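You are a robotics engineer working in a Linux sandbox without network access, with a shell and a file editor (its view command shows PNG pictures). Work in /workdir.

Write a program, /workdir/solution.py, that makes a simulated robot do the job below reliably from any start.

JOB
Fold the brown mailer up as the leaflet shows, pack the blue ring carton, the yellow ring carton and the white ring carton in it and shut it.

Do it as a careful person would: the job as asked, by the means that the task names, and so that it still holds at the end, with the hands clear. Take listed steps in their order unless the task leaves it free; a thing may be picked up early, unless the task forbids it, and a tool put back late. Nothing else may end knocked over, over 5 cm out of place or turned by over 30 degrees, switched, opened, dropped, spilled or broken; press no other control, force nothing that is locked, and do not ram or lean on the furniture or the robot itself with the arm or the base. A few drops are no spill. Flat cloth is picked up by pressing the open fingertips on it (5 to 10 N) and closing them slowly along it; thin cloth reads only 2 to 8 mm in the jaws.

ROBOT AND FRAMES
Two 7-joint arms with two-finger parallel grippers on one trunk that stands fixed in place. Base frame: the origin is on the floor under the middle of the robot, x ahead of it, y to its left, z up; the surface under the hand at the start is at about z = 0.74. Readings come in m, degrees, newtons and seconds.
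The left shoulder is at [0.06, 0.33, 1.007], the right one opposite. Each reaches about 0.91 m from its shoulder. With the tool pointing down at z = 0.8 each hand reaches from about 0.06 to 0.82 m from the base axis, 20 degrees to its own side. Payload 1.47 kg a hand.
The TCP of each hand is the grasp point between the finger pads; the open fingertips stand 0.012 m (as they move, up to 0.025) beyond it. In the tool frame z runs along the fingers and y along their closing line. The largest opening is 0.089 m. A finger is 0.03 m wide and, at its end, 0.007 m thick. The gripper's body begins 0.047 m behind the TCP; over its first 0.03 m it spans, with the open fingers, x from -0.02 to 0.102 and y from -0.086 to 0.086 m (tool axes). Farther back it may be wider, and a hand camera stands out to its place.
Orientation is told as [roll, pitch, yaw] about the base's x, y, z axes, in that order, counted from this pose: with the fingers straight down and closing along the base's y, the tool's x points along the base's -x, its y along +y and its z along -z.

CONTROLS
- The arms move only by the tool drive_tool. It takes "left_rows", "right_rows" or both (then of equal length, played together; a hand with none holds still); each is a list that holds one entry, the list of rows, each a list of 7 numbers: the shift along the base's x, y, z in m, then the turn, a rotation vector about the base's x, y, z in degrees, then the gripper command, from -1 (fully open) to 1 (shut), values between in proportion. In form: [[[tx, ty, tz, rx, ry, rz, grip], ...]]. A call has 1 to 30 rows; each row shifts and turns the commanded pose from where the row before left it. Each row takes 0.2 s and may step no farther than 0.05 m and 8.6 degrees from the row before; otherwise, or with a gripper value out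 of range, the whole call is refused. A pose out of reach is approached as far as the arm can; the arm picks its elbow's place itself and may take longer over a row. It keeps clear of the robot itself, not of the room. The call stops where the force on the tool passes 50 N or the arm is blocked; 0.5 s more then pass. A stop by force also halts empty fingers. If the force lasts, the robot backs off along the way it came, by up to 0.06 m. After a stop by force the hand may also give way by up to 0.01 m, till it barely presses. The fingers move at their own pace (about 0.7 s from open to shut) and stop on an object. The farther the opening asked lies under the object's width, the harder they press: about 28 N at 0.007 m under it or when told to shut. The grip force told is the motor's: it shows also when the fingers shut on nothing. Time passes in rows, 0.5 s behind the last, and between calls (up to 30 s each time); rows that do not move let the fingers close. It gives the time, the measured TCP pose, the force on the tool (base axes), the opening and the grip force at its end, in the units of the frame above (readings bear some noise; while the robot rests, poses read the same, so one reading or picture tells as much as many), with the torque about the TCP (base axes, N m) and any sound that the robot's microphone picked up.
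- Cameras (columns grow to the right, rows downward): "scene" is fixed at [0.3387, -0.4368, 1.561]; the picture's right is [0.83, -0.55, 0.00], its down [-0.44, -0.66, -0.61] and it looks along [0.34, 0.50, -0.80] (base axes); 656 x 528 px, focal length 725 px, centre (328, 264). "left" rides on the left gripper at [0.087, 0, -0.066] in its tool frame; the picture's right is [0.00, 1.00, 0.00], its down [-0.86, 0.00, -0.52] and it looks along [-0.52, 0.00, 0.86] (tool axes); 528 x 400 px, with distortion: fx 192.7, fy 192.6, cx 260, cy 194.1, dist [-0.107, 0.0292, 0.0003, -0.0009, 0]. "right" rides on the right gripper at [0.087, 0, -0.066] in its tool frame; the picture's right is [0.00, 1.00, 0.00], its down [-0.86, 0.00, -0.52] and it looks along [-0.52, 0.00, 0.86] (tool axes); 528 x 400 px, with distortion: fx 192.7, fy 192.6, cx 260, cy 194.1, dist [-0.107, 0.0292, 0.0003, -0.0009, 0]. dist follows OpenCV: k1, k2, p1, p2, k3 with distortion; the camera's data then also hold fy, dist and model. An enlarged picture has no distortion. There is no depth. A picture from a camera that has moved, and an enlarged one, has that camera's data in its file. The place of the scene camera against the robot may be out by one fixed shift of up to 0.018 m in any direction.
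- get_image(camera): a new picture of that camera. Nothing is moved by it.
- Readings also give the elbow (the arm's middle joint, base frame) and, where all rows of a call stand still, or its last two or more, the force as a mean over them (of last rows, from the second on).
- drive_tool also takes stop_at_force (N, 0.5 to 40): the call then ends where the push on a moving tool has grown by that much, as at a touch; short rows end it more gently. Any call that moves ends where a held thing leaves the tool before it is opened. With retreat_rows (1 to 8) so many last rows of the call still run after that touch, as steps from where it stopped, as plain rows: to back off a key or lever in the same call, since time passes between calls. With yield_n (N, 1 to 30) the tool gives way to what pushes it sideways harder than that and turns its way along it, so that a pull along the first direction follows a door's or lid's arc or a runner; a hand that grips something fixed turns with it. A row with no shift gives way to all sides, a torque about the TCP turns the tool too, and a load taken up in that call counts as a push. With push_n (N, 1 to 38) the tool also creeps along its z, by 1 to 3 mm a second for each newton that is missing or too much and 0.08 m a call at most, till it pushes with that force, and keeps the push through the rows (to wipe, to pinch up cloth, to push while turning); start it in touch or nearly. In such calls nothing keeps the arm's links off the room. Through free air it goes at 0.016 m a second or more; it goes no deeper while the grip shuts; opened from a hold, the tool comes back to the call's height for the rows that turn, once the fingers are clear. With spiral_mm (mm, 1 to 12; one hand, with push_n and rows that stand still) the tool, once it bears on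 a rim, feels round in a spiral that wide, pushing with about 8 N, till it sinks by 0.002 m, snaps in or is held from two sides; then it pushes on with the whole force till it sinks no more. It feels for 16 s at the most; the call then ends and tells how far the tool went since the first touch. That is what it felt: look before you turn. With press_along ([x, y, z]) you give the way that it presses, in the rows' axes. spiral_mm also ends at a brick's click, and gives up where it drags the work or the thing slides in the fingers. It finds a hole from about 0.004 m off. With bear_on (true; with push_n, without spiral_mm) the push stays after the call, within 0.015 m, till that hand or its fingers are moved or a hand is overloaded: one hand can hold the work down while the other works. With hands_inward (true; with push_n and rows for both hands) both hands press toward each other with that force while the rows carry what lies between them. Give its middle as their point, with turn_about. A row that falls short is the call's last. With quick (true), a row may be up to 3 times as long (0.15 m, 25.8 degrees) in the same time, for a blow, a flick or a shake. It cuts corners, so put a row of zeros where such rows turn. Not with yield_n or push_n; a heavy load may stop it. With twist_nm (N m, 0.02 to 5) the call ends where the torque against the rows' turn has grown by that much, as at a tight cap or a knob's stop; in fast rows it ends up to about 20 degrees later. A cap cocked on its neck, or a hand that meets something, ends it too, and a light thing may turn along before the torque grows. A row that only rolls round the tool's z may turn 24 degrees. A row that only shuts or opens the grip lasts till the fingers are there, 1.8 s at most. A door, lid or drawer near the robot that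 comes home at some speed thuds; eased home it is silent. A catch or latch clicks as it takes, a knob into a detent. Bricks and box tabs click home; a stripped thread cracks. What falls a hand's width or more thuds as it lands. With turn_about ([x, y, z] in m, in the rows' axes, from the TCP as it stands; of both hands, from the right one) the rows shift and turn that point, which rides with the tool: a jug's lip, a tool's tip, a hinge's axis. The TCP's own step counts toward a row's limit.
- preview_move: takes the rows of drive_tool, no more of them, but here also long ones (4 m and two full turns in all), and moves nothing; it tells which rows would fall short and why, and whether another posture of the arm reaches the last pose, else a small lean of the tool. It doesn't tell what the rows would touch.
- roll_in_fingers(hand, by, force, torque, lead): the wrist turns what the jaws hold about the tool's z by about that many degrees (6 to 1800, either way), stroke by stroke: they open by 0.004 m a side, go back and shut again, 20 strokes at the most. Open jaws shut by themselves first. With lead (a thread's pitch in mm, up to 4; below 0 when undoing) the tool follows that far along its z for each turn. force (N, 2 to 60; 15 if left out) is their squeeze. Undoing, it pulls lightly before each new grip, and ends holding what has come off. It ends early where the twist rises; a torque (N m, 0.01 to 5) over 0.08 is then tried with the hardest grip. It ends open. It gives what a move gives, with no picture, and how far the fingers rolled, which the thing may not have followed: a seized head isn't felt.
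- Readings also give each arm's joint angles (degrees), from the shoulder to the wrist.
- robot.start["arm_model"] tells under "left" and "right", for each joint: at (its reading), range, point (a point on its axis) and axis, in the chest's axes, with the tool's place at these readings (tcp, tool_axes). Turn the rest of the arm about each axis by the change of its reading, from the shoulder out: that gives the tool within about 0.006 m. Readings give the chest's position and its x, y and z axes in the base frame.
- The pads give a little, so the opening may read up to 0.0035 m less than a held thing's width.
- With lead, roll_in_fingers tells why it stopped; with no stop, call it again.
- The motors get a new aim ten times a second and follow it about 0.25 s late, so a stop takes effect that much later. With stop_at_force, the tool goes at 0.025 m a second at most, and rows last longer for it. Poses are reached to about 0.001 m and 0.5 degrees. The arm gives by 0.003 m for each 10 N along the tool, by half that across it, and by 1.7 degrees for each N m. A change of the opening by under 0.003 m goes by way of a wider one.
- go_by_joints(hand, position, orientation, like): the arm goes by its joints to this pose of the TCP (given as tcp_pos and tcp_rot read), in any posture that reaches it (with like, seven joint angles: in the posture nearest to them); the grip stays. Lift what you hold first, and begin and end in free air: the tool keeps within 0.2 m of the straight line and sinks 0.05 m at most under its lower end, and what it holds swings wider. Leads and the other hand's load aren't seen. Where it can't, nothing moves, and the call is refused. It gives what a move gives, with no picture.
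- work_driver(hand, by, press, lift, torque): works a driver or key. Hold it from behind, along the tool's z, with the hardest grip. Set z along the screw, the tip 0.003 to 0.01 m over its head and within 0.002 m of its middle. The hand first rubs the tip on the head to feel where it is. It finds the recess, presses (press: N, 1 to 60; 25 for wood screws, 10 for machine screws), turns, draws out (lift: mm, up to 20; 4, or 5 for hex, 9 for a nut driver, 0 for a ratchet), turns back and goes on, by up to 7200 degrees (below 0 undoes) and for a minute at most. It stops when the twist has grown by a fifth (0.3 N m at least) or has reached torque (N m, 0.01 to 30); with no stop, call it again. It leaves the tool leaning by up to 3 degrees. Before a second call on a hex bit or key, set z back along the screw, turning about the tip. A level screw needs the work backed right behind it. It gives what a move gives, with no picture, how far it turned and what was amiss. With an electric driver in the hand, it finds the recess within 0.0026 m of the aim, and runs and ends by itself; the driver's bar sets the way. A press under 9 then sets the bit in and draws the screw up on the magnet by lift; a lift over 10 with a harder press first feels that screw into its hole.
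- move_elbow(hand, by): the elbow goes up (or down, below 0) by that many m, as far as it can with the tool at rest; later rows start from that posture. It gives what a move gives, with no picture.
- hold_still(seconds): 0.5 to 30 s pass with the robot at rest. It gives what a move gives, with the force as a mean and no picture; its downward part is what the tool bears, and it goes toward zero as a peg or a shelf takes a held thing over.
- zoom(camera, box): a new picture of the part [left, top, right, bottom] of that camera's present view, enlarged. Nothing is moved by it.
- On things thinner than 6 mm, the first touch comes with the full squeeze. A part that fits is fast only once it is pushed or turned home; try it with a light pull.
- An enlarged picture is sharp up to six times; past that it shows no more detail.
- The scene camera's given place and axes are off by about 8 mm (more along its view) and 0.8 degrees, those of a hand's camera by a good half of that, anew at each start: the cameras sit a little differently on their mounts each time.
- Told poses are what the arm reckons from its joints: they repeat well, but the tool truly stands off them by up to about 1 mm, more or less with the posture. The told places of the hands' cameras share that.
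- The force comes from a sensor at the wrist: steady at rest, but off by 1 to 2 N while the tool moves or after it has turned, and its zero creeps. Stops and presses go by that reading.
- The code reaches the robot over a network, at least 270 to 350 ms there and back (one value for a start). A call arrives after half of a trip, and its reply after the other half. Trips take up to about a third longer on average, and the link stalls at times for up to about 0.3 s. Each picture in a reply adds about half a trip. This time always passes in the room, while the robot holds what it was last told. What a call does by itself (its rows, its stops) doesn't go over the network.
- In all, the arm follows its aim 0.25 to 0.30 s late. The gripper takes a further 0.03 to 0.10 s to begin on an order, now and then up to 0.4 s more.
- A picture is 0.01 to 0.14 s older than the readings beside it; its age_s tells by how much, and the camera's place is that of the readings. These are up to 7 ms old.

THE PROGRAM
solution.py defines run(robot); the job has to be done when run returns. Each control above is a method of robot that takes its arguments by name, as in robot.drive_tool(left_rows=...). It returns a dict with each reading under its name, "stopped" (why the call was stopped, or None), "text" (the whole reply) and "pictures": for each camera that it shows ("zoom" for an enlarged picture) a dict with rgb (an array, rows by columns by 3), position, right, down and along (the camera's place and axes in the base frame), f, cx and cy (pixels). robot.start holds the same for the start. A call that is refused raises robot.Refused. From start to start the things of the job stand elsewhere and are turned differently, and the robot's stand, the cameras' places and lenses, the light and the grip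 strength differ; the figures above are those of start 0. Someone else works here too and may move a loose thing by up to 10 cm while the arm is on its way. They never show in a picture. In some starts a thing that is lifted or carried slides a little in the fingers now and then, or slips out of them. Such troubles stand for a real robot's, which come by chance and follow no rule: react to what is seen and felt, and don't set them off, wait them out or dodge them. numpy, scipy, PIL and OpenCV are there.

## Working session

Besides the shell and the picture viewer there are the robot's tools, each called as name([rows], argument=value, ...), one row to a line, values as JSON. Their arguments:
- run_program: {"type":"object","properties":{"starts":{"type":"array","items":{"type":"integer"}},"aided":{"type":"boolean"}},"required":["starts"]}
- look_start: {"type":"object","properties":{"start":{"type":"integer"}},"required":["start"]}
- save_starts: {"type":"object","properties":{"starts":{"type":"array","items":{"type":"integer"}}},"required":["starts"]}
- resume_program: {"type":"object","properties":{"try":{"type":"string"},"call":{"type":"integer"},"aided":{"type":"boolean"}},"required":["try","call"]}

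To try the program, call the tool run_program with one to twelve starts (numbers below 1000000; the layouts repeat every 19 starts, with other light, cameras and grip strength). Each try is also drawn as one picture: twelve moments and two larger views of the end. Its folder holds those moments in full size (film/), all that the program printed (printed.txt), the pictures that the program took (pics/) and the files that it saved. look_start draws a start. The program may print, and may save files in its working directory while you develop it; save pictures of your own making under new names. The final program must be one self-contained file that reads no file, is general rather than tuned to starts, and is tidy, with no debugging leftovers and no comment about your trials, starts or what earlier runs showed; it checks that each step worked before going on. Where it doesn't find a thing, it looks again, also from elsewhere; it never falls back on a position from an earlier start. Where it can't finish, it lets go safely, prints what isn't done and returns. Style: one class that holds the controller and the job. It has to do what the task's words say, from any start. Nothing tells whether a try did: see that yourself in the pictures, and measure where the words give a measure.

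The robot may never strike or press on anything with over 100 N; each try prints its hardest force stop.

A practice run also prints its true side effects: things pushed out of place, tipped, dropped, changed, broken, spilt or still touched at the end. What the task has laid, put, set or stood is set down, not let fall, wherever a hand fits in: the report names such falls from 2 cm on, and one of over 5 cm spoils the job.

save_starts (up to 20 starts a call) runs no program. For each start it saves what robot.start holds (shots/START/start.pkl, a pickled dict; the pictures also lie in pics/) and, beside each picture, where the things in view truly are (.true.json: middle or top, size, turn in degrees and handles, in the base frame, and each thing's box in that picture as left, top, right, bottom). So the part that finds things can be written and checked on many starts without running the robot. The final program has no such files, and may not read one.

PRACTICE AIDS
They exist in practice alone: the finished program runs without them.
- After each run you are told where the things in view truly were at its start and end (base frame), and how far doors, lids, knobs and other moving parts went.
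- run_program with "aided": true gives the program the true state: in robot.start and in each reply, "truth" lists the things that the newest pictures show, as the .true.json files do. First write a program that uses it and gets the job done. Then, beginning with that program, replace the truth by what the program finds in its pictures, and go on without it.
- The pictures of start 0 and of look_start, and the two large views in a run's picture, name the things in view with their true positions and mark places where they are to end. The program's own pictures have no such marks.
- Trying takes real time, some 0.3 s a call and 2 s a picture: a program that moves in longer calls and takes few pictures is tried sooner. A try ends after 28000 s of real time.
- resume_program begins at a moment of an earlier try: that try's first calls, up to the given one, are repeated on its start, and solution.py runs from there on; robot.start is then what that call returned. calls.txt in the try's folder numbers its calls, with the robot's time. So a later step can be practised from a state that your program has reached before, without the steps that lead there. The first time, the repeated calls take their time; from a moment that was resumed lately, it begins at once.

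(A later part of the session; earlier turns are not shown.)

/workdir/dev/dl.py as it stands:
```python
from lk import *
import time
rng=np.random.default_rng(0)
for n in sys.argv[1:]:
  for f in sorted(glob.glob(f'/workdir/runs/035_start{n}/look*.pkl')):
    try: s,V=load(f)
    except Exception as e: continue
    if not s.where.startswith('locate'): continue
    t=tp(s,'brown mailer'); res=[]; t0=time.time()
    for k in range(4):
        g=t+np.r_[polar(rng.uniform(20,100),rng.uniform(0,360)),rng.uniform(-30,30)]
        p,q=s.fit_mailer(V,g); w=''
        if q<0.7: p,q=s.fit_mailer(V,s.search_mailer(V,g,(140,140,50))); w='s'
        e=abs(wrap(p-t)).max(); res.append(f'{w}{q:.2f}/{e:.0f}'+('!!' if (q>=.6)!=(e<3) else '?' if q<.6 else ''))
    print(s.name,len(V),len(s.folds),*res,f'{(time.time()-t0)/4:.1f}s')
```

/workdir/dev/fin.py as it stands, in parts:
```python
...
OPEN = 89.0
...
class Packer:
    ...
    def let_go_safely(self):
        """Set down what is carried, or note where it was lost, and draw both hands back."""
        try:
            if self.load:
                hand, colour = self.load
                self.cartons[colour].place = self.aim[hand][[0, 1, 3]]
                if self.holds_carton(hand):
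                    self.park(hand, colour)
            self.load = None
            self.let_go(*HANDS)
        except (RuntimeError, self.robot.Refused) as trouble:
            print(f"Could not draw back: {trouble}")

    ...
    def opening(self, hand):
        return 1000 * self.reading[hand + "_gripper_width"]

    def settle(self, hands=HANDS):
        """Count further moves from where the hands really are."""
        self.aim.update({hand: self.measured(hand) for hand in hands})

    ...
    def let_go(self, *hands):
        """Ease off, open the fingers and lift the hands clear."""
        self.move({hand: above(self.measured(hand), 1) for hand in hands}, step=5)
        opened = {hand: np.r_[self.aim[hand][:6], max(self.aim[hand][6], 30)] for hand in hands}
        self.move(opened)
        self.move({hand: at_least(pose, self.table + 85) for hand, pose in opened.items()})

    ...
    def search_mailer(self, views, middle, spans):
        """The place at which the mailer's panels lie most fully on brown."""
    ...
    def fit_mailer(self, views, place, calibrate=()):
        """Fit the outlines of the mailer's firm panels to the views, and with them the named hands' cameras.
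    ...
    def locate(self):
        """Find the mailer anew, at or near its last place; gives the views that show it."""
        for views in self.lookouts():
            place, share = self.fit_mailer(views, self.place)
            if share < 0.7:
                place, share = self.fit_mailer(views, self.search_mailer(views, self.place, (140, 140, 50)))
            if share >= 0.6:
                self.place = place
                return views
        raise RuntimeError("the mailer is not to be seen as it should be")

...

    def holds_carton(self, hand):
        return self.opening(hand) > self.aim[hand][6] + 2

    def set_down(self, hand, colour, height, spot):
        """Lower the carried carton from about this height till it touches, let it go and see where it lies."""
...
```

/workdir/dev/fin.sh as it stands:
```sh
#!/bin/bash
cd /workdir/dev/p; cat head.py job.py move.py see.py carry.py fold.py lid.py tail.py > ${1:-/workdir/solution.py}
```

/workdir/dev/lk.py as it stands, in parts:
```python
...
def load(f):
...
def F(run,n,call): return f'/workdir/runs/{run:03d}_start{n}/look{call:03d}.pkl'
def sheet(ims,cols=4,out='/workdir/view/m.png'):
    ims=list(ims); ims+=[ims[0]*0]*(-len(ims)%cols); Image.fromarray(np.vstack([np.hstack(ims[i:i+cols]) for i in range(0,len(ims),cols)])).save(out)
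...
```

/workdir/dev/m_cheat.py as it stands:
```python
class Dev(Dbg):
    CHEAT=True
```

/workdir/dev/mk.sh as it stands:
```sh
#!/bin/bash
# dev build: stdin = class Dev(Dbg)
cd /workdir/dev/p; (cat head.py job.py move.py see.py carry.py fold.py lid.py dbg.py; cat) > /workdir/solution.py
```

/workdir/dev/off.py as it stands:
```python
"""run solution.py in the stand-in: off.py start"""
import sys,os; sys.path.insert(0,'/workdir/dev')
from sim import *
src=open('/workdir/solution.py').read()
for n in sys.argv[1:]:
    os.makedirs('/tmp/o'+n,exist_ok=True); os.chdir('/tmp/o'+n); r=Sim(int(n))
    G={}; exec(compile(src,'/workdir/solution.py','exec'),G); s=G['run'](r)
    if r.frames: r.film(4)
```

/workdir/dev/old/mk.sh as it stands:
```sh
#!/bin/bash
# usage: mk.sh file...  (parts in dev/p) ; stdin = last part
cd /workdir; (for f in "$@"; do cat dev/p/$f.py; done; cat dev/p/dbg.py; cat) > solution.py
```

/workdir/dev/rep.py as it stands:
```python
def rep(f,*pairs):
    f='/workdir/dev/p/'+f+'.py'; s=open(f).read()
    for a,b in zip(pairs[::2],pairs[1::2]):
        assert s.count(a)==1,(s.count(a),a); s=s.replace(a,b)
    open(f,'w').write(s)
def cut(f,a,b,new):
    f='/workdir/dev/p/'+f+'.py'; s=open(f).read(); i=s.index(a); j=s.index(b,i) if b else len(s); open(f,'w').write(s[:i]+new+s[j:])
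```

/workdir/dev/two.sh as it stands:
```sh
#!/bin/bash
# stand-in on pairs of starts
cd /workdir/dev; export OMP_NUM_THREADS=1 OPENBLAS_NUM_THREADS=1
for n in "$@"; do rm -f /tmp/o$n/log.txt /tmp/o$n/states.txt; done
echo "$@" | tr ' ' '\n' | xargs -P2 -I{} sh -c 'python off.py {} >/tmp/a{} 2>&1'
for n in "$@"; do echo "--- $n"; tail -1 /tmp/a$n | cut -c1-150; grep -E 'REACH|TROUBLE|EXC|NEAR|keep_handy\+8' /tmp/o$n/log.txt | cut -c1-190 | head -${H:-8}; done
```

```bash
cd /workdir/dev && export OMP_NUM_THREADS=1 OPENBLAS_NUM_THREADS=1 && python - <<'E'
from rep import *
rep('see','''            if share < 0.7:
                place, share = self.fit_mailer(views, self.search_mailer(views, self.place, (140, 140, 50)))
''','''            for shift in itertools.product((0, -80, 80), (0, -80, 80), (0,)):
                if share < 0.8:
                    other = self.fit_mailer(views, self.search_mailer(views, self.place + shift, (45, 45, 40)))
                    place, share = other if other[1] > share else (place, share)
''')
s=open('dl.py').read()
s=s.replace('''        if q<0.7: p,q=s.fit_mailer(V,s.search_mailer(V,g,(140,140,50))); w='s'
''','''        for sh in itertools.product((0,-80,80),(0,-80,80),(0,)):
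            if q<.8:
                o=s.fit_mailer(V,s.search_mailer(V,g+sh,(45,45,40))); p,q=o if o[1]>q else (p,q)
''').replace("    print(s.name","    if '?' in ''.join(res) or '!' in ''.join(res): print(s.name")
open('dl.py','w').write(s)
E
(python dl.py 9 10 11 > /tmp/d1 & python dl.py 7 13 15 >/tmp/d2; wait); cat /tmp/d1 /tmp/d2; ./mk.sh < m_cheat.py; ./two.sh 1 8 7 4
```

```text
035_10/210 2 7 0.21/74? 0.21/77? 0.23/86? 0.21/74? 1.8s
035_10/223 2 7 0.58/6? 0.58/6? 0.58/6? 0.58/6? 1.6s
--- 1
The mailer is packed and shut.
10 pick+2:travel t27 L(-299 102 12)f(0 0 0)w63.9  !NEAR-flask/leftpouter=-22 flask/leftpouter=0
96 keep_handy+8 t228 L(-55 -58 24)f(0 0 0)w2.9 M(0 0 2)0/0 
--- 8
The mailer is packed and shut.
144 keep_handy+8 t342 R(55 -57 24)f(0 0 0)w2.9 M(0 0 2)0/1 
--- 7
The mailer is packed and shut.
--- 4
The mailer is packed and shut.
```

```bash
cd /workdir/dev && grep -n -E '^(19[5-9]|2[0-2][0-9]) |TROUBLE|fit' /workdir/runs/035_start10/log.txt | awk -F: '$1>195 && $1<275' | cut -c1-200 | tail -60; python - <<'E'
from lk import *
ims=[]
for c in (210,223):
    s,V=load(F(35,10,c)); print(s.firm,s.folds)
    for v in V: ims.append(v.raw)
sheet(ims,2)
E
```

```text
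196:197 roll_side_wall+4 t470 L(-100 -1 23)f(-16 -7 21)w78.7 R(93 3 3)f(2 0 17)w2.9 M(1 6 1)-1/0 Lbe=85 Lo=51 Lt=38 Li=52 
197:198 roll_side_wall+5:grip t471 L(-102 -1 22)f(-16 -6 21)w78.7 R(93 3 3)f(3 -1 19)w2.9 Lo=49 Lt=40 
198:199 roll_side_wall+8 t474 L(-99 -1 24)f(-11 -1 15)w77.6 R(93 3 3)f(3 -1 19)w2.9 M(2 6 1)-1/0 Lo=52 Lt=38 Li=51 
199:200 roll_side_wall+8 t476 L(-99 0 24)f(-11 -1 15)w77.6 R(94 3 3)f(3 -1 19)w2.9 
200:201 roll_side_wall+8 t479 L(-98 0 24)f(-9 1 14)w77.1 R(94 3 3)f(4 -2 20)w2.9 Lo=53 
201:202 roll_side_wall+8 t482 L(-98 1 24)f(-9 3 13)w77.1 R(94 3 3)f(4 -2 19)w2.9 Lt=36 
202:TROUBLE the inner wall did not go down
203:204 let_go_safely+4:let_go t484 L(-99 1 27)f(-1 0 3)w74.9 R(94 3 3)f(-1 0 1)w2.9 Lo=55 Lt=35 Li=50 
204:206 let_go_safely+4:let_go t486 L(-99 1 25)f(0 -1 0)w29.6 R(94 3 4)f(0 0 0)w30.1 M(33 5 1)0/0 F=66 B=79 Lbe=81 Lo=38 Lt=21 Li=31 Rfe=112 Rbe=111  <in row 1 (left hand): the held thing left the too
205:206 let_go_safely+4:let_go t486 L(-99 1 25)f(0 -1 0)w29.6 R(94 3 4)f(0 0 0)w30.1 
206:207 let_go_safely+4:let_go t488 L(-98 0 85)f(0 -1 0)w29.6 R(94 3 85)f(0 0 0)w30.1 M(26 -46 52)-1/62 F=62 B=72 Lfe=83 Lo=45 Lt=19 Li=26 Rfe=104 Rbe=80 
207:208 inspect+2:travel t490 L(-202 -18 155)f(0 -1 0)w29.6 R(198 -43 155)f(0 0 1)w30.1 M(8 -53 52)-5/61 F=60 Lo=32 Lt=15 Li=23 Rfe=66 
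208:  fit (528.6 76.6 2.0) q0.14 err(44.6 -2.4 3.0)
210:211 hold_front_wall+1:travel t493 R(200 -26 155)f(0 0 0)w30.1 M(0 0 52)0/61 
211:213 hold_front_wall+1:travel t501 R(55 -66 75)f(0 1 0)w49.9 M(-39 25 41)-20/44 F=58 B=68 Rfe=84 Ro=0 
212:214 hold_front_wall+1:travel t504 R(55 -66 24)f(0 0 0)w49.9 M(-44 11 15)-20/13 B=66 Rfe=85 
213:215 hold_front_wall+2 t506 R(55 -57 24)f(0 0 0)w3.5 M(-44 17 1)-17/0 B=68 Rfe=84 
214:216 hold_front_wall+3:pinch t507 R(55 -57 24)f(0 0 0) 
215:TROUBLE the fingers missed the front wall
216:218 let_go_safely+4:let_go t509 L(-212 19 156)f(0 0 0)w29.6 R(55 -58 26)f(0 0 0) 
217:219 let_go_safely+4:let_go t511 L(-212 19 156)f(0 0 0)w29.6 R(56 -57 26)f(0 0 0)w30.1 M(-45 17 1)-17/0 Rfe=85 
218:220 let_go_safely+4:let_go t512 L(-212 19 156)f(0 0 0)w29.6 R(56 -58 85)f(0 0 0)w30.1 Rfe=84 
219:221 inspect+2:travel t514 L(-210 -34 156)f(0 0 0)w29.6 R(201 -27 156)f(0 -1 0)w30.1 
220:  fit (498.6 61.8 5.3) q0.19 err(-3.4 -62.2 23.3)
222:224 hold_front_wall+1:travel t518 R(54 -65 74)f(0 0 0)w49.9 M(0 0 1)0/0 
223:225 hold_front_wall+1:travel t521 R(54 -66 24)f(0 0 0)w49.9 
224:226 hold_front_wall+2 t522 R(54 -58 26)f(0 -2 3)w2.9 F=90 
225:227 hold_front_wall+3:pinch t528 R(54 -58 26)f(1 -2 4)w2.9 
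226:228 hold_front_wall+4:shift t530 R(54 -57 26)f(2 -3 8)w3.2 Lfe=84 
227:229 lift_side_wall+4:travel t533 L(-265 -3 69)f(-1 0 0)w59.5 M(0 0 2)0/0 
273:  fit (509.0 124.4 -19.4) q0.99 err(0.0 0.4 -0.4)
[('outer', -1), ('top', -1), ('inner', -1), ('outer', 1), ('top', 1), ('inner', 1)] {('back', 0): 79.7, ('lid', 0): -12.3, ('front', 0): 67.4, ('back ear', 1): 79.9, ('front ear', 1): 83.9, ('back ear', -1): 81.2, ('front ear', -1): 84.6}
[('outer', -1), ('top', -1), ('inner', -1), ('outer', 1), ('top', 1), ('inner', 1)] {('back', 0): 79.7, ('lid', 0): -12.3, ('front', 0): 67.4, ('back ear', 1): 79.9, ('front ear', 1): 83.9, ('back ear', -1): 81.2, ('front ear', -1): 84.6}
```

View /workdir/view/m.png

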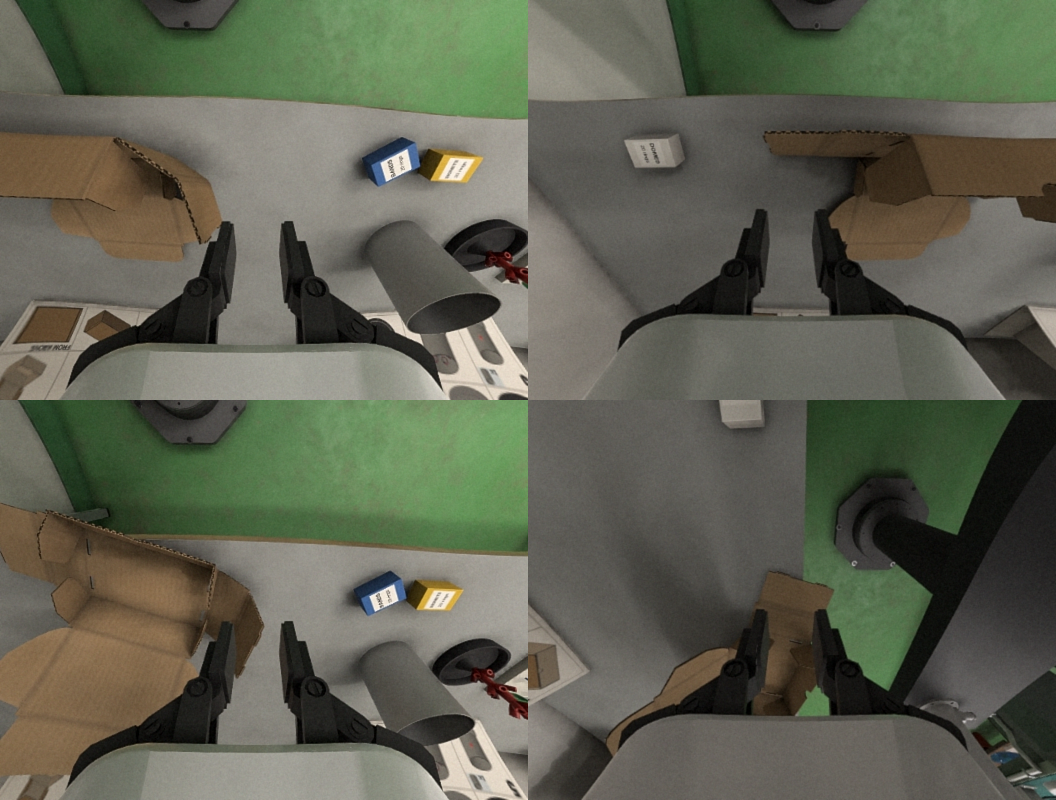

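```bash
cd /workdir/dev && python - <<'E'
from rep import *
rep('move','''        opened = {hand: np.r_[self.aim[hand][:6], max(self.aim[hand][6], 30)] for hand in hands}
''','''        widths = {hand: self.opening(hand) + 20 if self.holds(hand) else self.aim[hand][6] for hand in hands}
        opened = {hand: np.r_[self.aim[hand][:6], np.clip(width, 30, OPEN)] for hand, width in widths.items()}
''','''    def settle(self''','''    def holds(self, hand):
        return self.opening(hand) > self.aim[hand][6] + 2

    def settle(self''')
rep('carry','''    def holds_carton(self, hand):
        return self.opening(hand) > self.aim[hand][6] + 2

''','')
E
sed -i 's/holds_carton/holds/g' p/*.py; printf 'class Dev(Dbg):\n    CHEAT=False\n' > m_real.py; ./mk.sh < m_real.py; ./two.sh 16 5
```

```text
--- 16
The mailer is packed and shut.
TROUBLE the carton doesn't lie on its seat in the mailer
--- 5
The mailer is packed and shut.
```

```bash
grep -B12 -A22 TROUBLE /tmp/o16/log.txt | cut -c1-200
```

```text
197 approach+4:travel t444 L(-200 -28 155)f(0 0 0)w30.0 M(0 0 2)-0/0 
199 approach+4:travel t449 L(-364 -29 155)f(0 0 0) 
200 approach+4:travel t452 L(-364 -29 102)f(0 0 0) 
201 pick+2:travel t453 L(-364 -29 75)f(0 0 0)w63.9 
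202 pick+2:travel t457 L(-364 -29 12)f(0 0 0)w63.9 
203 pick+3:grip t458 L(-364 -29 12)f(0 0 0)w37.7 
204 lay_in+8 t465 L(-48 8 86)f(0 0 0)w37.8 b(487 137 831 181 21) 
205 lay_in+10:travel t467 L(-48 8 86)f(0 0 0)w37.7 M(0 0 2)0/0 
206 lay_in+11:set_down t471 L(-48 8 22)f(0 0 0)w37.7 b(487 137 767 181 21)  <in row 20 (left hand): the force on the tool changed by as much as was asked>
207 lay_in+11:set_down t473 L(-48 8 22)f(0 0 0)w44.6 M(0 0 2)0/0 b(483 137 757 181 0) 
208 lay_in+11:set_down t474 L(-48 8 112)f(0 0 0)w44.6 M(0 0 2)0/0 
209 pack+11:inspect t476 L(-200 -28 155)f(0 0 0)w44.6 R(203 -32 155)f(0 0 0)w30.0 M(0 0 2)0/0 
TROUBLE the carton doesn't lie on its seat in the mailer
210 let_go_safely+9:let_go t477 L(-200 -28 156)f(0 0 0)w44.6 R(203 -32 156)f(0 0 0)w30.0 M(0 0 2)0/0 
211 let_go_safely+9:let_go t478 L(-200 -28 156)f(0 0 0)w44.6 R(203 -32 156)f(0 0 0)w30.0 M(0 0 2)0/0 
212 let_go_safely+9:let_go t479 L(-200 -28 156)f(0 0 0)w44.6 R(203 -32 156)f(0 0 0)w30.0 M(0 0 2)0/0 
213 inspect+2:travel t481 L(-200 -28 155)f(0 0 0)w44.6 R(203 -32 155)f(0 0 0)w30.0 M(0 0 2)0/0 
214 approach+4:travel t483 L(-48 -9 155)f(0 0 0) 
215 approach+4:travel t486 L(-48 -9 102)f(0 0 0) 
216 pick+2:travel t487 L(-48 -9 75)f(0 0 0)w49.8 
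217 pick+2:travel t491 L(-47 -9 14)f(1 0 4)w49.9 M(0 0 2)0/0  !Lt/leftplink=3
218 pick+3:grip t492 L(-48 -9 12)f(0 0 0)w37.7 
219 lay_in+8 t495 L(-48 8 86)f(0 0 0)w37.8 b(499 137 832 181 1) 
220 lay_in+10:travel t496 L(-48 8 86)f(0 0 0)w37.8 
221 lay_in+11:set_down t501 L(-48 8 12)f(0 0 0)w37.8 b(498 137 758 181 2)  <in row 22 (left hand): the force on the tool changed by as much as was asked>
222 lay_in+11:set_down t502 L(-48 8 12)f(0 0 0)w44.7 M(0 0 2)-0/0 
223 lay_in+11:set_down t504 L(-48 8 102)f(0 0 0)w44.7 
224 pack+11:inspect t506 L(-200 -28 155)f(0 0 0)w44.7 R(203 -32 155)f(0 0 0)w30.0 
== pack the yellow carton 224
225 approach+4:travel t507 L(-200 -28 155)f(0 0 0)w44.7 M(0 0 2)0/0 
227 approach+4:travel t512 L(-453 -28 155)f(0 0 0) 
228 approach+4:travel t515 L(-453 -28 102)f(0 0 0) M(0 0 2)0/0 
229 pick+2:travel t517 L(-453 -28 75)f(0 0 0)w63.9 
230 pick+2:travel t520 L(-453 -28 12)f(0 0 0)w63.9 
231 pick+3:grip t522 L(-453 -28 12)f(0 0 0)w37.7 
```

run_program(starts=[0,1,2,3,4,5,6,8,12,14,17,18], aided=true)

```text
start 0: the program ran to its end; ended at 1001 s after 448 calls; force stops 0; side effects: none; picture: runs/037_start0/film.png
truly, at the start (base frame, m): brown mailer middle [0.505, -0.01, 0.741], turned -65.0 degrees; blue ring carton middle [0.482, 0.283, 0.754], turned 174.0 degrees; brown mailer inside top [0.509, -0.008, 0.743], turned -65.0 degrees; yellow ring carton middle [0.588, 0.339, 0.754], turned 168.0 degrees; white ring carton middle [0.727, -0.226, 0.754], turned -135.0 degrees; brown mailer left inner wall middle [0.427, 0.158, 0.741], turned to 0.0 degrees (shut 90.0, open 0.0); brown mailer left wall top middle [0.44, 0.13, 0.741], turned to 0.0 degrees (shut 90.0, open 0.0); brown mailer left back ear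 middle [0.532, 0.132, 0.741], turned to 0.0 degrees (shut 90.0, open 0.0); brown mailer left outer wall middle [0.453, 0.102, 0.741], turned to -0.0 degrees (shut 90.0, open 0.0); brown mailer left lid wing middle [0.615, 0.157, 0.741], turned to 0.0 degrees (shut 90.0, open 0.0); steel flask middle [0.615, 0.505, 0.807], turned -90.0 degrees; brown mailer front wall middle [0.429, -0.045, 0.741], turned to 0.0 degrees (shut 90.0, open 0.0); brown mailer right front ear middle [0.479, -0.152, 0.741], turned to -0.0 degrees (shut 90.0, open 0.0); brown mailer left front ear middle [0.38, 0.062, 0.741], turned to -0.0 degrees (shut 90.0, open 0.0); brown mailer right outer wall middle [0.558, -0.122, 0.741], turned to -0.0 degrees (shut 90.0, open 0.0); brown mailer right wall top middle [0.571, -0.15, 0.741], turned to 0.0 degrees (shut 90.0, open 0.0)
truly, at the end (base frame, m): brown mailer right wall top middle [0.487, -0.048, 0.797], turned to 87.5 degrees (shut 90.0, open 0.0); brown mailer left wall top middle [0.49, 0.137, 0.797], turned to 87.8 degrees (shut 90.0, open 0.0); brown mailer right outer wall middle [0.487, -0.051, 0.769], turned to 89.5 degrees (shut 90.0, open 0.0); brown mailer right lid wing middle [0.487, -0.04, 0.774], turned to 89.1 degrees (shut 90.0, open 0.0); brown mailer right inner wall middle [0.487, -0.044, 0.77], turned to 91.7 degrees (shut 90.0, open 0.0); brown mailer left outer wall middle [0.49, 0.141, 0.769], turned to 89.5 degrees (shut 90.0, open 0.0); brown mailer left lid wing middle [0.489, 0.129, 0.774], turned to 90.7 degrees (shut 90.0, open 0.0); brown mailer left inner wall middle [0.489, 0.133, 0.77], turned to 91.5 degrees (shut 90.0, open 0.0); brown mailer lid middle [0.489, 0.045, 0.794], turned to 91.0 degrees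 (shut 90.0, open 0.0); brown mailer front wall middle [0.43, 0.045, 0.769], turned to 88.8 degrees (shut 90.0, open 0.0); brown mailer tuck flap middle [0.434, 0.045, 0.768], turned to 88.6 degrees (shut 90.0, open 0.0); brown mailer back wall middle [0.545, 0.044, 0.769], turned to 91.4 degrees (shut 90.0, open 0.0); steel flask middle [0.615, 0.505, 0.807], turned -90.0 degrees
truly, parts that move: brown mailer left inner wall turns from 90 (shut) to 0 (open) degrees: 0 at the start, 0 to 106.2 on the way, 91.5 at the end; brown mailer left wall top turns from 90 (shut) to 0 (open) degrees: 0 at the start, 0 to 89.9 on the way, 87.8 at the end; brown mailer left back ear turns from 90 (shut) to 0 (open) degrees: 0 at the start, -8.9 to 155.4 on the way, 89.5 at the end; brown mailer left outer wall turns from 90 (shut) to 0 (open) degrees: -0 at the start, -0 to 90.5 on the way, 89.5 at the end; brown mailer left lid wing turns from 90 (shut) to 0 (open) degrees: 0 at the start, 0 to 172 on the way, 90.7 at the end; brown mailer front wall turns from 90 (shut) to 0 (open) degrees: 0 at the start, -2.9 to 136.9 on the way, 88.8 at the end; brown mailer right front ear turns from 90 (shut) to 0 (open) degrees: -0 at the start, -3.8 to 159.9 on the way, 89.5 at the end; brown mailer left front ear turns from 90 (shut) to 0 (open) degrees: -0 at the start, -3.8 to 166.3 on the way, 89.5 at the end
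Could not raise and roll the left side wall: the back stands at only 70 degrees
The mailer is packed and shut.

start 1: the program ran to its end; ended at 919 s after 430 calls; force stops 0; side effects: none; picture: runs/037_start1/film.png
truly, at the start (base frame, m): brown mailer middle [0.365, 0.043, 0.741], turned -102.0 degrees; blue ring carton middle [0.539, 0.316, 0.754], turned 100.0 degrees; brown mailer inside top [0.369, 0.042, 0.743], turned -102.0 degrees; yellow ring carton middle [0.363, 0.286, 0.754], turned -63.0 degrees; white ring carton middle [0.405, -0.338, 0.754], turned -94.0 degrees; brown mailer right back ear middle [0.424, -0.089, 0.741], turned to 0.0 degrees (shut 90.0, open 0.0); brown mailer right lid wing middle [0.51, -0.094, 0.741], turned to 0.0 degrees (shut 90.0, open 0.0); brown mailer back wall middle [0.449, 0.026, 0.741], turned to -0.0 degrees (shut 90.0, open 0.0); brown mailer right outer wall middle [0.34, -0.078, 0.741], turned to -0.0 degrees (shut 90.0, open 0.0); brown mailer lid middle [0.53, 0.009, 0.741], turned to -0.0 degrees (shut 90.0, open 0.0); brown mailer right wall top middle [0.334, -0.109, 0.741], turned to 0.0 degrees (shut 90.0, open 0.0); brown mailer right inner wall middle [0.328, -0.138, 0.741], turned to 0.0 degrees (shut 90.0, open 0.0); brown mailer left inner wall middle [0.402, 0.224, 0.741], turned to 0.0 degrees (shut 90.0, open 0.0); brown mailer left wall top middle [0.396, 0.194, 0.741], turned to 0.0 degrees (shut 90.0, open 0.0); brown mailer tuck flap middle [0.608, -0.007, 0.741], turned to -0.0 degrees (shut 90.0, open 0.0); brown mailer left outer wall middle [0.39, 0.164, 0.741], turned to -0.0 degrees (shut 90.0, open 0.0)
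truly, at the end (base frame, m): brown mailer right wall top middle [0.462, -0.097, 0.797], turned to 86.2 degrees (shut 90.0, open 0.0); brown mailer left wall top middle [0.467, 0.088, 0.797], turned to 87.8 degrees (shut 90.0, open 0.0); brown mailer right outer wall middle [0.462, -0.1, 0.769], turned to 89.5 degrees (shut 90.0, open 0.0); brown mailer right lid wing middle [0.462, -0.089, 0.775], turned to 88.8 degrees (shut 90.0, open 0.0); brown mailer right inner wall middle [0.462, -0.093, 0.77], turned to 93.0 degrees (shut 90.0, open 0.0); brown mailer left outer wall middle [0.467, 0.092, 0.769], turned to 89.5 degrees (shut 90.0, open 0.0); brown mailer left lid wing middle [0.466, 0.081, 0.775], turned to 88.8 degrees (shut 90.0, open 0.0); brown mailer left inner wall middle [0.467, 0.085, 0.77], turned to 91.4 degrees (shut 90.0, open 0.0); brown mailer lid middle [0.465, -0.004, 0.795], turned to 90.2 degrees (shut 90.0, open 0.0); brown mailer tuck flap middle [0.409, -0.003, 0.769], turned to 89.3 degrees (shut 90.0, open 0.0); brown mailer front wall middle [0.406, -0.003, 0.769], turned to 89.0 degrees (shut 90.0, open 0.0); brown mailer back wall middle [0.521, -0.006, 0.769], turned to 91.4 degrees (shut 90.0, open 0.0); steel flask middle [0.465, 0.455, 0.807], turned -90.0 degrees; leaflet middle [0.798, -0.059, 0.873], turned -87.0 degrees
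truly, parts that move: brown mailer right back ear turns from 90 (shut) to 0 (open) degrees: 0 at the start, -36.6 to 156.8 on the way, 89.5 at the end; brown mailer right lid wing turns from 90 (shut) to 0 (open) degrees: 0 at the start, -0.2 to 170.4 on the way, 88.8 at the end; brown mailer back wall turns from 90 (shut) to 0 (open) degrees: -0 at the start, -0.2 to 149.7 on the way, 91.4 at the end; brown mailer right outer wall turns from 90 (shut) to 0 (open) degrees: -0 at the start, -0 to 90.5 on the way, 89.5 at the end; brown mailer lid turns from 90 (shut) to 0 (open) degrees: -0 at the start, -43.1 to 90.2 on the way, 90.2 at the end; brown mailer right wall top turns from 90 (shut) to 0 (open) degrees: 0 at the start, 0 to 95 on the way, 86.2 at the end; brown mailer right inner wall turns from 90 (shut) to 0 (open) degrees: 0 at the start, 0 to 110.5 on the way, 93 at the end; brown mailer left inner wall turns from 90 (shut) to 0 (open) degrees: 0 at the start, 0 to 107.7 on the way, 91.4 at the end
Could not clear the blue carton out of the way: the fingers don't hold the carton by its sides
The mailer is packed and shut.

start 2: the program ran to its end; ended at 806 s after 370 calls; force stops 0; side effects: none; picture: runs/037_start2/film.png
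truly, at the start (base frame, m): brown mailer middle [0.593, -0.113, 0.741], turned -127.0 degrees; blue ring carton middle [0.501, 0.346, 0.754], turned 47.0 degrees; brown mailer inside top [0.597, -0.115, 0.743], turned -127.0 degrees; yellow ring carton middle [0.633, 0.158, 0.754], turned 147.0 degrees; white ring carton middle [0.475, -0.361, 0.754], turned -4.0 degrees; brown mailer right inner wall middle [0.483, -0.261, 0.741], turned to 0.0 degrees (shut 90.0, open 0.0); brown mailer right back ear middle [0.59, -0.257, 0.741], turned to 0.0 degrees (shut 90.0, open 0.0); brown mailer right wall top middle [0.501, -0.237, 0.741], turned to 0.0 degrees (shut 90.0, open 0.0); brown mailer right outer wall middle [0.52, -0.212, 0.741], turned to -0.0 degrees (shut 90.0, open 0.0); brown mailer right lid wing middle [0.667, -0.298, 0.741], turned to 0.0 degrees (shut 90.0, open 0.0); brown mailer right front ear middle [0.456, -0.157, 0.741], turned to -0.0 degrees (shut 90.0, open 0.0); brown mailer back wall middle [0.662, -0.163, 0.741], turned to -0.0 degrees (shut 90.0, open 0.0); brown mailer lid middle [0.729, -0.213, 0.741], turned to -0.0 degrees (shut 90.0, open 0.0); brown mailer left front ear middle [0.596, 0.032, 0.741], turned to -0.0 degrees (shut 90.0, open 0.0); brown mailer tuck flap middle [0.793, -0.261, 0.741], turned to -0.0 degrees (shut 90.0, open 0.0); brown mailer front wall middle [0.525, -0.062, 0.741], turned to 0.0 degrees (shut 90.0, open 0.0)
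truly, at the end (base frame, m): brown mailer middle [0.485, -0.014, 0.741], turned -86.0 degrees; blue ring carton middle [0.501, 0.346, 0.754], turned 47.0 degrees; brown mailer inside top [0.489, -0.013, 0.743], turned -86.0 degrees; yellow ring carton middle [0.449, 0.425, 0.754], turned -180.0 degrees; white ring carton middle [0.475, -0.361, 0.754], turned -4.0 degrees; brown mailer left inner wall middle [0.474, 0.148, 0.8], turned to 1.2 degrees (shut 90.0, open 0.0); brown mailer right front ear middle [0.45, -0.111, 0.775], turned to 84.3 degrees (shut 90.0, open 0.0); brown mailer right back ear middle [0.529, -0.107, 0.771], turned to 80.3 degrees (shut 90.0, open 0.0); brown mailer right lid wing middle [0.58, -0.112, 0.849], turned to 8.4 degrees (shut 90.0, open 0.0); brown mailer left wall top middle [0.476, 0.126, 0.78], turned to 1.2 degrees (shut 90.0, open 0.0); brown mailer left lid wing middle [0.568, 0.097, 0.848], turned to 0.0 degrees (shut 90.0, open 0.0); brown mailer right outer wall middle [0.494, -0.137, 0.741], turned to -0.0 degrees (shut 90.0, open 0.0); brown mailer left front ear middle [0.436, 0.079, 0.775], turned to 83.1 degrees (shut 90.0, open 0.0); brown mailer left outer wall middle [0.477, 0.103, 0.76], turned to 40.6 degrees (shut 90.0, open 0.0); brown mailer left back ear middle [0.516, 0.085, 0.771], turned to 81.4 degrees (shut 90.0, open 0.0); brown mailer right wall top middle [0.496, -0.168, 0.742], turned to 0.0 degrees (shut 90.0, open 0.0)
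truly, parts that move: brown mailer right inner wall turns from 90 (shut) to 0 (open) degrees: 0 at the start, 0 to 0 on the way, -0 at the end; brown mailer right back ear turns from 90 (shut) to 0 (open) degrees: 0 at the start, -27 to 156.4 on the way, 80.3 at the end; brown mailer right wall top turns from 90 (shut) to 0 (open) degrees: 0 at the start, 0 to 0.1 on the way, 0 at the end; brown mailer right outer wall turns from 90 (shut) to 0 (open) degrees: -0 at the start, -0 to 7.1 on the way, -0 at the end; brown mailer right lid wing turns from 90 (shut) to 0 (open) degrees: 0 at the start, 0 to 15 on the way, 8.4 at the end; brown mailer right front ear turns from 90 (shut) to 0 (open) degrees: -0 at the start, -0.8 to 163 on the way, 84.3 at the end; brown mailer back wall turns from 90 (shut) to 0 (open) degrees: -0 at the start, -0.3 to 146.7 on the way, 80.6 at the end; brown mailer lid turns from 90 (shut) to 0 (open) degrees: -0 at the start, -37.1 to 7.1 on the way, -14.9 at the end
Could not raise and roll the left side wall: the back stands at only 65 degrees
Could not raise and roll the left side wall: the back stands at only 60 degrees
Could not raise and roll the left side wall: the back stands at only 70 degrees
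Could not raise and roll the left side wall: the back stands at only 70 degrees
Could not raise and roll the left side wall: the back stands at only 65 degrees
Not done: raise and roll the left side wall; raise and roll the right side wall; pack the blue carton; pack the yellow carton; pack the white carton; fold the right wing; bend the tuck flap; fold the left wing; shut the lid

start 3: the program ran to its end; ended at 916 s after 420 calls; force stops 0; side effects: none; picture: runs/037_start3/film.png
truly, at the start (base frame, m): brown mailer middle [0.552, 0.073, 0.741], turned -110.0 degrees; blue ring carton middle [0.597, 0.442, 0.754], turned -86.0 degrees; brown mailer inside top [0.555, 0.072, 0.743], turned -110.0 degrees; yellow ring carton middle [0.537, 0.354, 0.754], turned -85.0 degrees; white ring carton middle [0.59, -0.293, 0.754], turned 19.0 degrees; brown mailer right wall top middle [0.498, -0.072, 0.741], turned to 0.0 degrees (shut 90.0, open 0.0); brown mailer right inner wall middle [0.488, -0.1, 0.741], turned to 0.0 degrees (shut 90.0, open 0.0); brown mailer right outer wall middle [0.509, -0.043, 0.741], turned to -0.0 degrees (shut 90.0, open 0.0); brown mailer right front ear middle [0.432, -0.008, 0.741], turned to -0.0 degrees (shut 90.0, open 0.0); brown mailer right back ear middle [0.589, -0.066, 0.741], turned to 0.0 degrees (shut 90.0, open 0.0); brown mailer front wall middle [0.472, 0.103, 0.741], turned to 0.0 degrees (shut 90.0, open 0.0); brown mailer back wall middle [0.631, 0.044, 0.741], turned to -0.0 degrees (shut 90.0, open 0.0); brown mailer left front ear middle [0.514, 0.213, 0.741], turned to -0.0 degrees (shut 90.0, open 0.0); brown mailer right lid wing middle [0.675, -0.084, 0.741], turned to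 0.0 degrees (shut 90.0, open 0.0); brown mailer lid middle [0.71, 0.015, 0.741], turned to -0.0 degrees (shut 90.0, open 0.0); brown mailer left outer wall middle [0.594, 0.189, 0.741], turned to -0.0 degrees (shut 90.0, open 0.0)
truly, at the end (base frame, m): brown mailer inside top [0.535, 0.072, 0.743], turned -88.0 degrees; brown mailer right wall top middle [0.534, -0.021, 0.797], turned to 81.8 degrees (shut 90.0, open 0.0); brown mailer left wall top middle [0.528, 0.164, 0.797], turned to 76.1 degrees (shut 90.0, open 0.0); brown mailer right outer wall middle [0.534, -0.024, 0.769], turned to 89.5 degrees (shut 90.0, open 0.0); brown mailer right lid wing middle [0.533, -0.013, 0.774], turned to 88.9 degrees (shut 90.0, open 0.0); brown mailer right inner wall middle [0.534, -0.017, 0.77], turned to 97.4 degrees (shut 90.0, open 0.0); brown mailer left outer wall middle [0.528, 0.168, 0.769], turned to 89.7 degrees (shut 90.0, open 0.0); brown mailer left lid wing middle [0.528, 0.157, 0.774], turned to 88.9 degrees (shut 90.0, open 0.0); brown mailer left inner wall middle [0.528, 0.161, 0.771], turned to 102.9 degrees (shut 90.0, open 0.0); brown mailer lid middle [0.531, 0.072, 0.795], turned to 90.6 degrees (shut 90.0, open 0.0); brown mailer tuck flap middle [0.476, 0.07, 0.768], turned to 88.9 degrees (shut 90.0, open 0.0); brown mailer front wall middle [0.473, 0.07, 0.769], turned to 89.0 degrees (shut 90.0, open 0.0); brown mailer back wall middle [0.588, 0.073, 0.769], turned to 91.4 degrees (shut 90.0, open 0.0); steel flask middle [0.665, 0.555, 0.807], turned -90.0 degrees
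truly, parts that move: brown mailer right wall top turns from 90 (shut) to 0 (open) degrees: 0 at the start, 0 to 89.1 on the way, 81.8 at the end; brown mailer right inner wall turns from 90 (shut) to 0 (open) degrees: 0 at the start, 0 to 110.6 on the way, 97.4 at the end; brown mailer right outer wall turns from 90 (shut) to 0 (open) degrees: -0 at the start, -0 to 90.5 on the way, 89.5 at the end; brown mailer right front ear turns from 90 (shut) to 0 (open) degrees: -0 at the start, -3.8 to 164 on the way, 89.5 at the end; brown mailer right back ear turns from 90 (shut) to 0 (open) degrees: 0 at the start, -22.5 to 156.4 on the way, 89.5 at the end; brown mailer front wall turns from 90 (shut) to 0 (open) degrees: 0 at the start, -3.2 to 136.8 on the way, 89 at the end; brown mailer back wall turns from 90 (shut) to 0 (open) degrees: -0 at the start, -0.3 to 145.1 on the way, 91.4 at the end; brown mailer left front ear turns from 90 (shut) to 0 (open) degrees: -0 at the start, -3.8 to 163.3 on the way, 89.5 at the end
Could not pack the white carton: the fingers don't hold the carton by its sides
The mailer is packed and shut.

start 4: the program ran to its end; ended at 877 s after 390 calls; force stops 0; side effects: none; picture: runs/037_start4/film.png
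truly, at the start (base frame, m): brown mailer middle [0.602, -0.201, 0.741], turned 16.0 degrees; blue ring carton middle [0.499, 0.282, 0.754], turned 166.0 degrees; brown mailer inside top [0.601, -0.197, 0.743], turned 16.0 degrees; yellow ring carton middle [0.707, 0.187, 0.754], turned 62.0 degrees; white ring carton middle [0.514, -0.432, 0.754], turned 150.0 degrees; brown mailer left inner wall middle [0.425, -0.253, 0.741], turned to 0.0 degrees (shut 90.0, open 0.0); brown mailer left wall top middle [0.454, -0.245, 0.741], turned to 0.0 degrees (shut 90.0, open 0.0); brown mailer left front ear middle [0.513, -0.315, 0.741], turned to -0.0 degrees (shut 90.0, open 0.0); brown mailer left outer wall middle [0.483, -0.236, 0.741], turned to -0.0 degrees (shut 90.0, open 0.0); brown mailer left back ear middle [0.465, -0.154, 0.741], turned to 0.0 degrees (shut 90.0, open 0.0); brown mailer front wall middle [0.626, -0.282, 0.741], turned to 0.0 degrees (shut 90.0, open 0.0); brown mailer back wall middle [0.578, -0.119, 0.741], turned to -0.0 degrees (shut 90.0, open 0.0); brown mailer tuck flap middle [0.532, 0.037, 0.741], turned to -0.0 degrees (shut 90.0, open 0.0); brown mailer left lid wing middle [0.454, -0.068, 0.741], turned to 0.0 degrees (shut 90.0, open 0.0); brown mailer lid middle [0.554, -0.039, 0.741], turned to -0.0 degrees (shut 90.0, open 0.0); brown mailer right front ear middle [0.738, -0.248, 0.741], turned to -0.0 degrees (shut 90.0, open 0.0)
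truly, at the end (base frame, m): brown mailer right wall top middle [0.498, -0.095, 0.797], turned to 87.7 degrees (shut 90.0, open 0.0); brown mailer left wall top middle [0.489, 0.09, 0.797], turned to 87.4 degrees (shut 90.0, open 0.0); brown mailer right outer wall middle [0.498, -0.098, 0.769], turned to 89.5 degrees (shut 90.0, open 0.0); brown mailer right lid wing middle [0.498, -0.087, 0.774], turned to 89.9 degrees (shut 90.0, open 0.0); brown mailer right inner wall middle [0.498, -0.091, 0.77], turned to 91.5 degrees (shut 90.0, open 0.0); brown mailer left outer wall middle [0.489, 0.094, 0.769], turned to 89.5 degrees (shut 90.0, open 0.0); brown mailer left lid wing middle [0.489, 0.083, 0.774], turned to 88.9 degrees (shut 90.0, open 0.0); brown mailer left inner wall middle [0.489, 0.087, 0.77], turned to 91.9 degrees (shut 90.0, open 0.0); brown mailer lid middle [0.494, -0.002, 0.794], turned to 91.0 degrees (shut 90.0, open 0.0); brown mailer front wall middle [0.436, -0.005, 0.769], turned to 89.0 degrees (shut 90.0, open 0.0); brown mailer tuck flap middle [0.439, -0.005, 0.768], turned to 88.6 degrees (shut 90.0, open 0.0); brown mailer back wall middle [0.55, 0.0, 0.769], turned to 91.4 degrees (shut 90.0, open 0.0); steel flask middle [0.615, 0.405, 0.807], turned -90.0 degrees; sprue base middle [0.615, 0.59, 0.793], turned -90.0 degrees
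truly, parts that move: brown mailer left inner wall turns from 90 (shut) to 0 (open) degrees: 0 at the start, 0 to 107.9 on the way, 91.9 at the end; brown mailer left wall top turns from 90 (shut) to 0 (open) degrees: 0 at the start, 0 to 90.1 on the way, 87.4 at the end; brown mailer left front ear turns from 90 (shut) to 0 (open) degrees: -0 at the start, -4.1 to 166.4 on the way, 89.5 at the end; brown mailer left outer wall turns from 90 (shut) to 0 (open) degrees: -0 at the start, -0 to 90.5 on the way, 89.5 at the end; brown mailer left back ear turns from 90 (shut) to 0 (open) degrees: 0 at the start, -10.1 to 156.1 on the way, 89.5 at the end; brown mailer front wall turns from 90 (shut) to 0 (open) degrees: 0 at the start, -2.9 to 137 on the way, 89 at the end; brown mailer back wall turns from 90 (shut) to 0 (open) degrees: -0 at the start, -0.2 to 146.1 on the way, 91.4 at the end; brown mailer tuck flap turns from 90 (shut) to 0 (open) degrees: -0 at the start, -0 to 104.6 on the way, 88.6 at the end
The mailer is packed and shut.

start 5: the program ran to its end; ended at 880 s after 394 calls; force stops 0; side effects: none; picture: runs/037_start5/film.png
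truly, at the start (base frame, m): brown mailer middle [0.55, 0.038, 0.741], turned -90.0 degrees; blue ring carton middle [0.608, 0.414, 0.754], turned -159.0 degrees; brown mailer inside top [0.554, 0.038, 0.743], turned -90.0 degrees; yellow ring carton middle [0.652, 0.272, 0.754], turned 158.0 degrees; white ring carton middle [0.548, -0.255, 0.754], turned -45.0 degrees; brown mailer right inner wall middle [0.549, -0.147, 0.741], turned to 0.0 degrees (shut 90.0, open 0.0); brown mailer right wall top middle [0.549, -0.116, 0.741], turned to 0.0 degrees (shut 90.0, open 0.0); brown mailer right back ear middle [0.633, -0.08, 0.741], turned to 0.0 degrees (shut 90.0, open 0.0); brown mailer right outer wall middle [0.549, -0.085, 0.741], turned to -0.0 degrees (shut 90.0, open 0.0); brown mailer right lid wing middle [0.719, -0.068, 0.741], turned to 0.0 degrees (shut 90.0, open 0.0); brown mailer right front ear middle [0.465, -0.079, 0.741], turned to -0.0 degrees (shut 90.0, open 0.0); brown mailer back wall middle [0.635, 0.038, 0.741], turned to -0.0 degrees (shut 90.0, open 0.0); brown mailer left inner wall middle [0.551, 0.223, 0.741], turned to 0.0 degrees (shut 90.0, open 0.0); brown mailer left front ear middle [0.467, 0.156, 0.741], turned to -0.0 degrees (shut 90.0, open 0.0); brown mailer lid middle [0.718, 0.037, 0.741], turned to -0.0 degrees (shut 90.0, open 0.0); brown mailer left wall top middle [0.551, 0.192, 0.741], turned to 0.0 degrees (shut 90.0, open 0.0)
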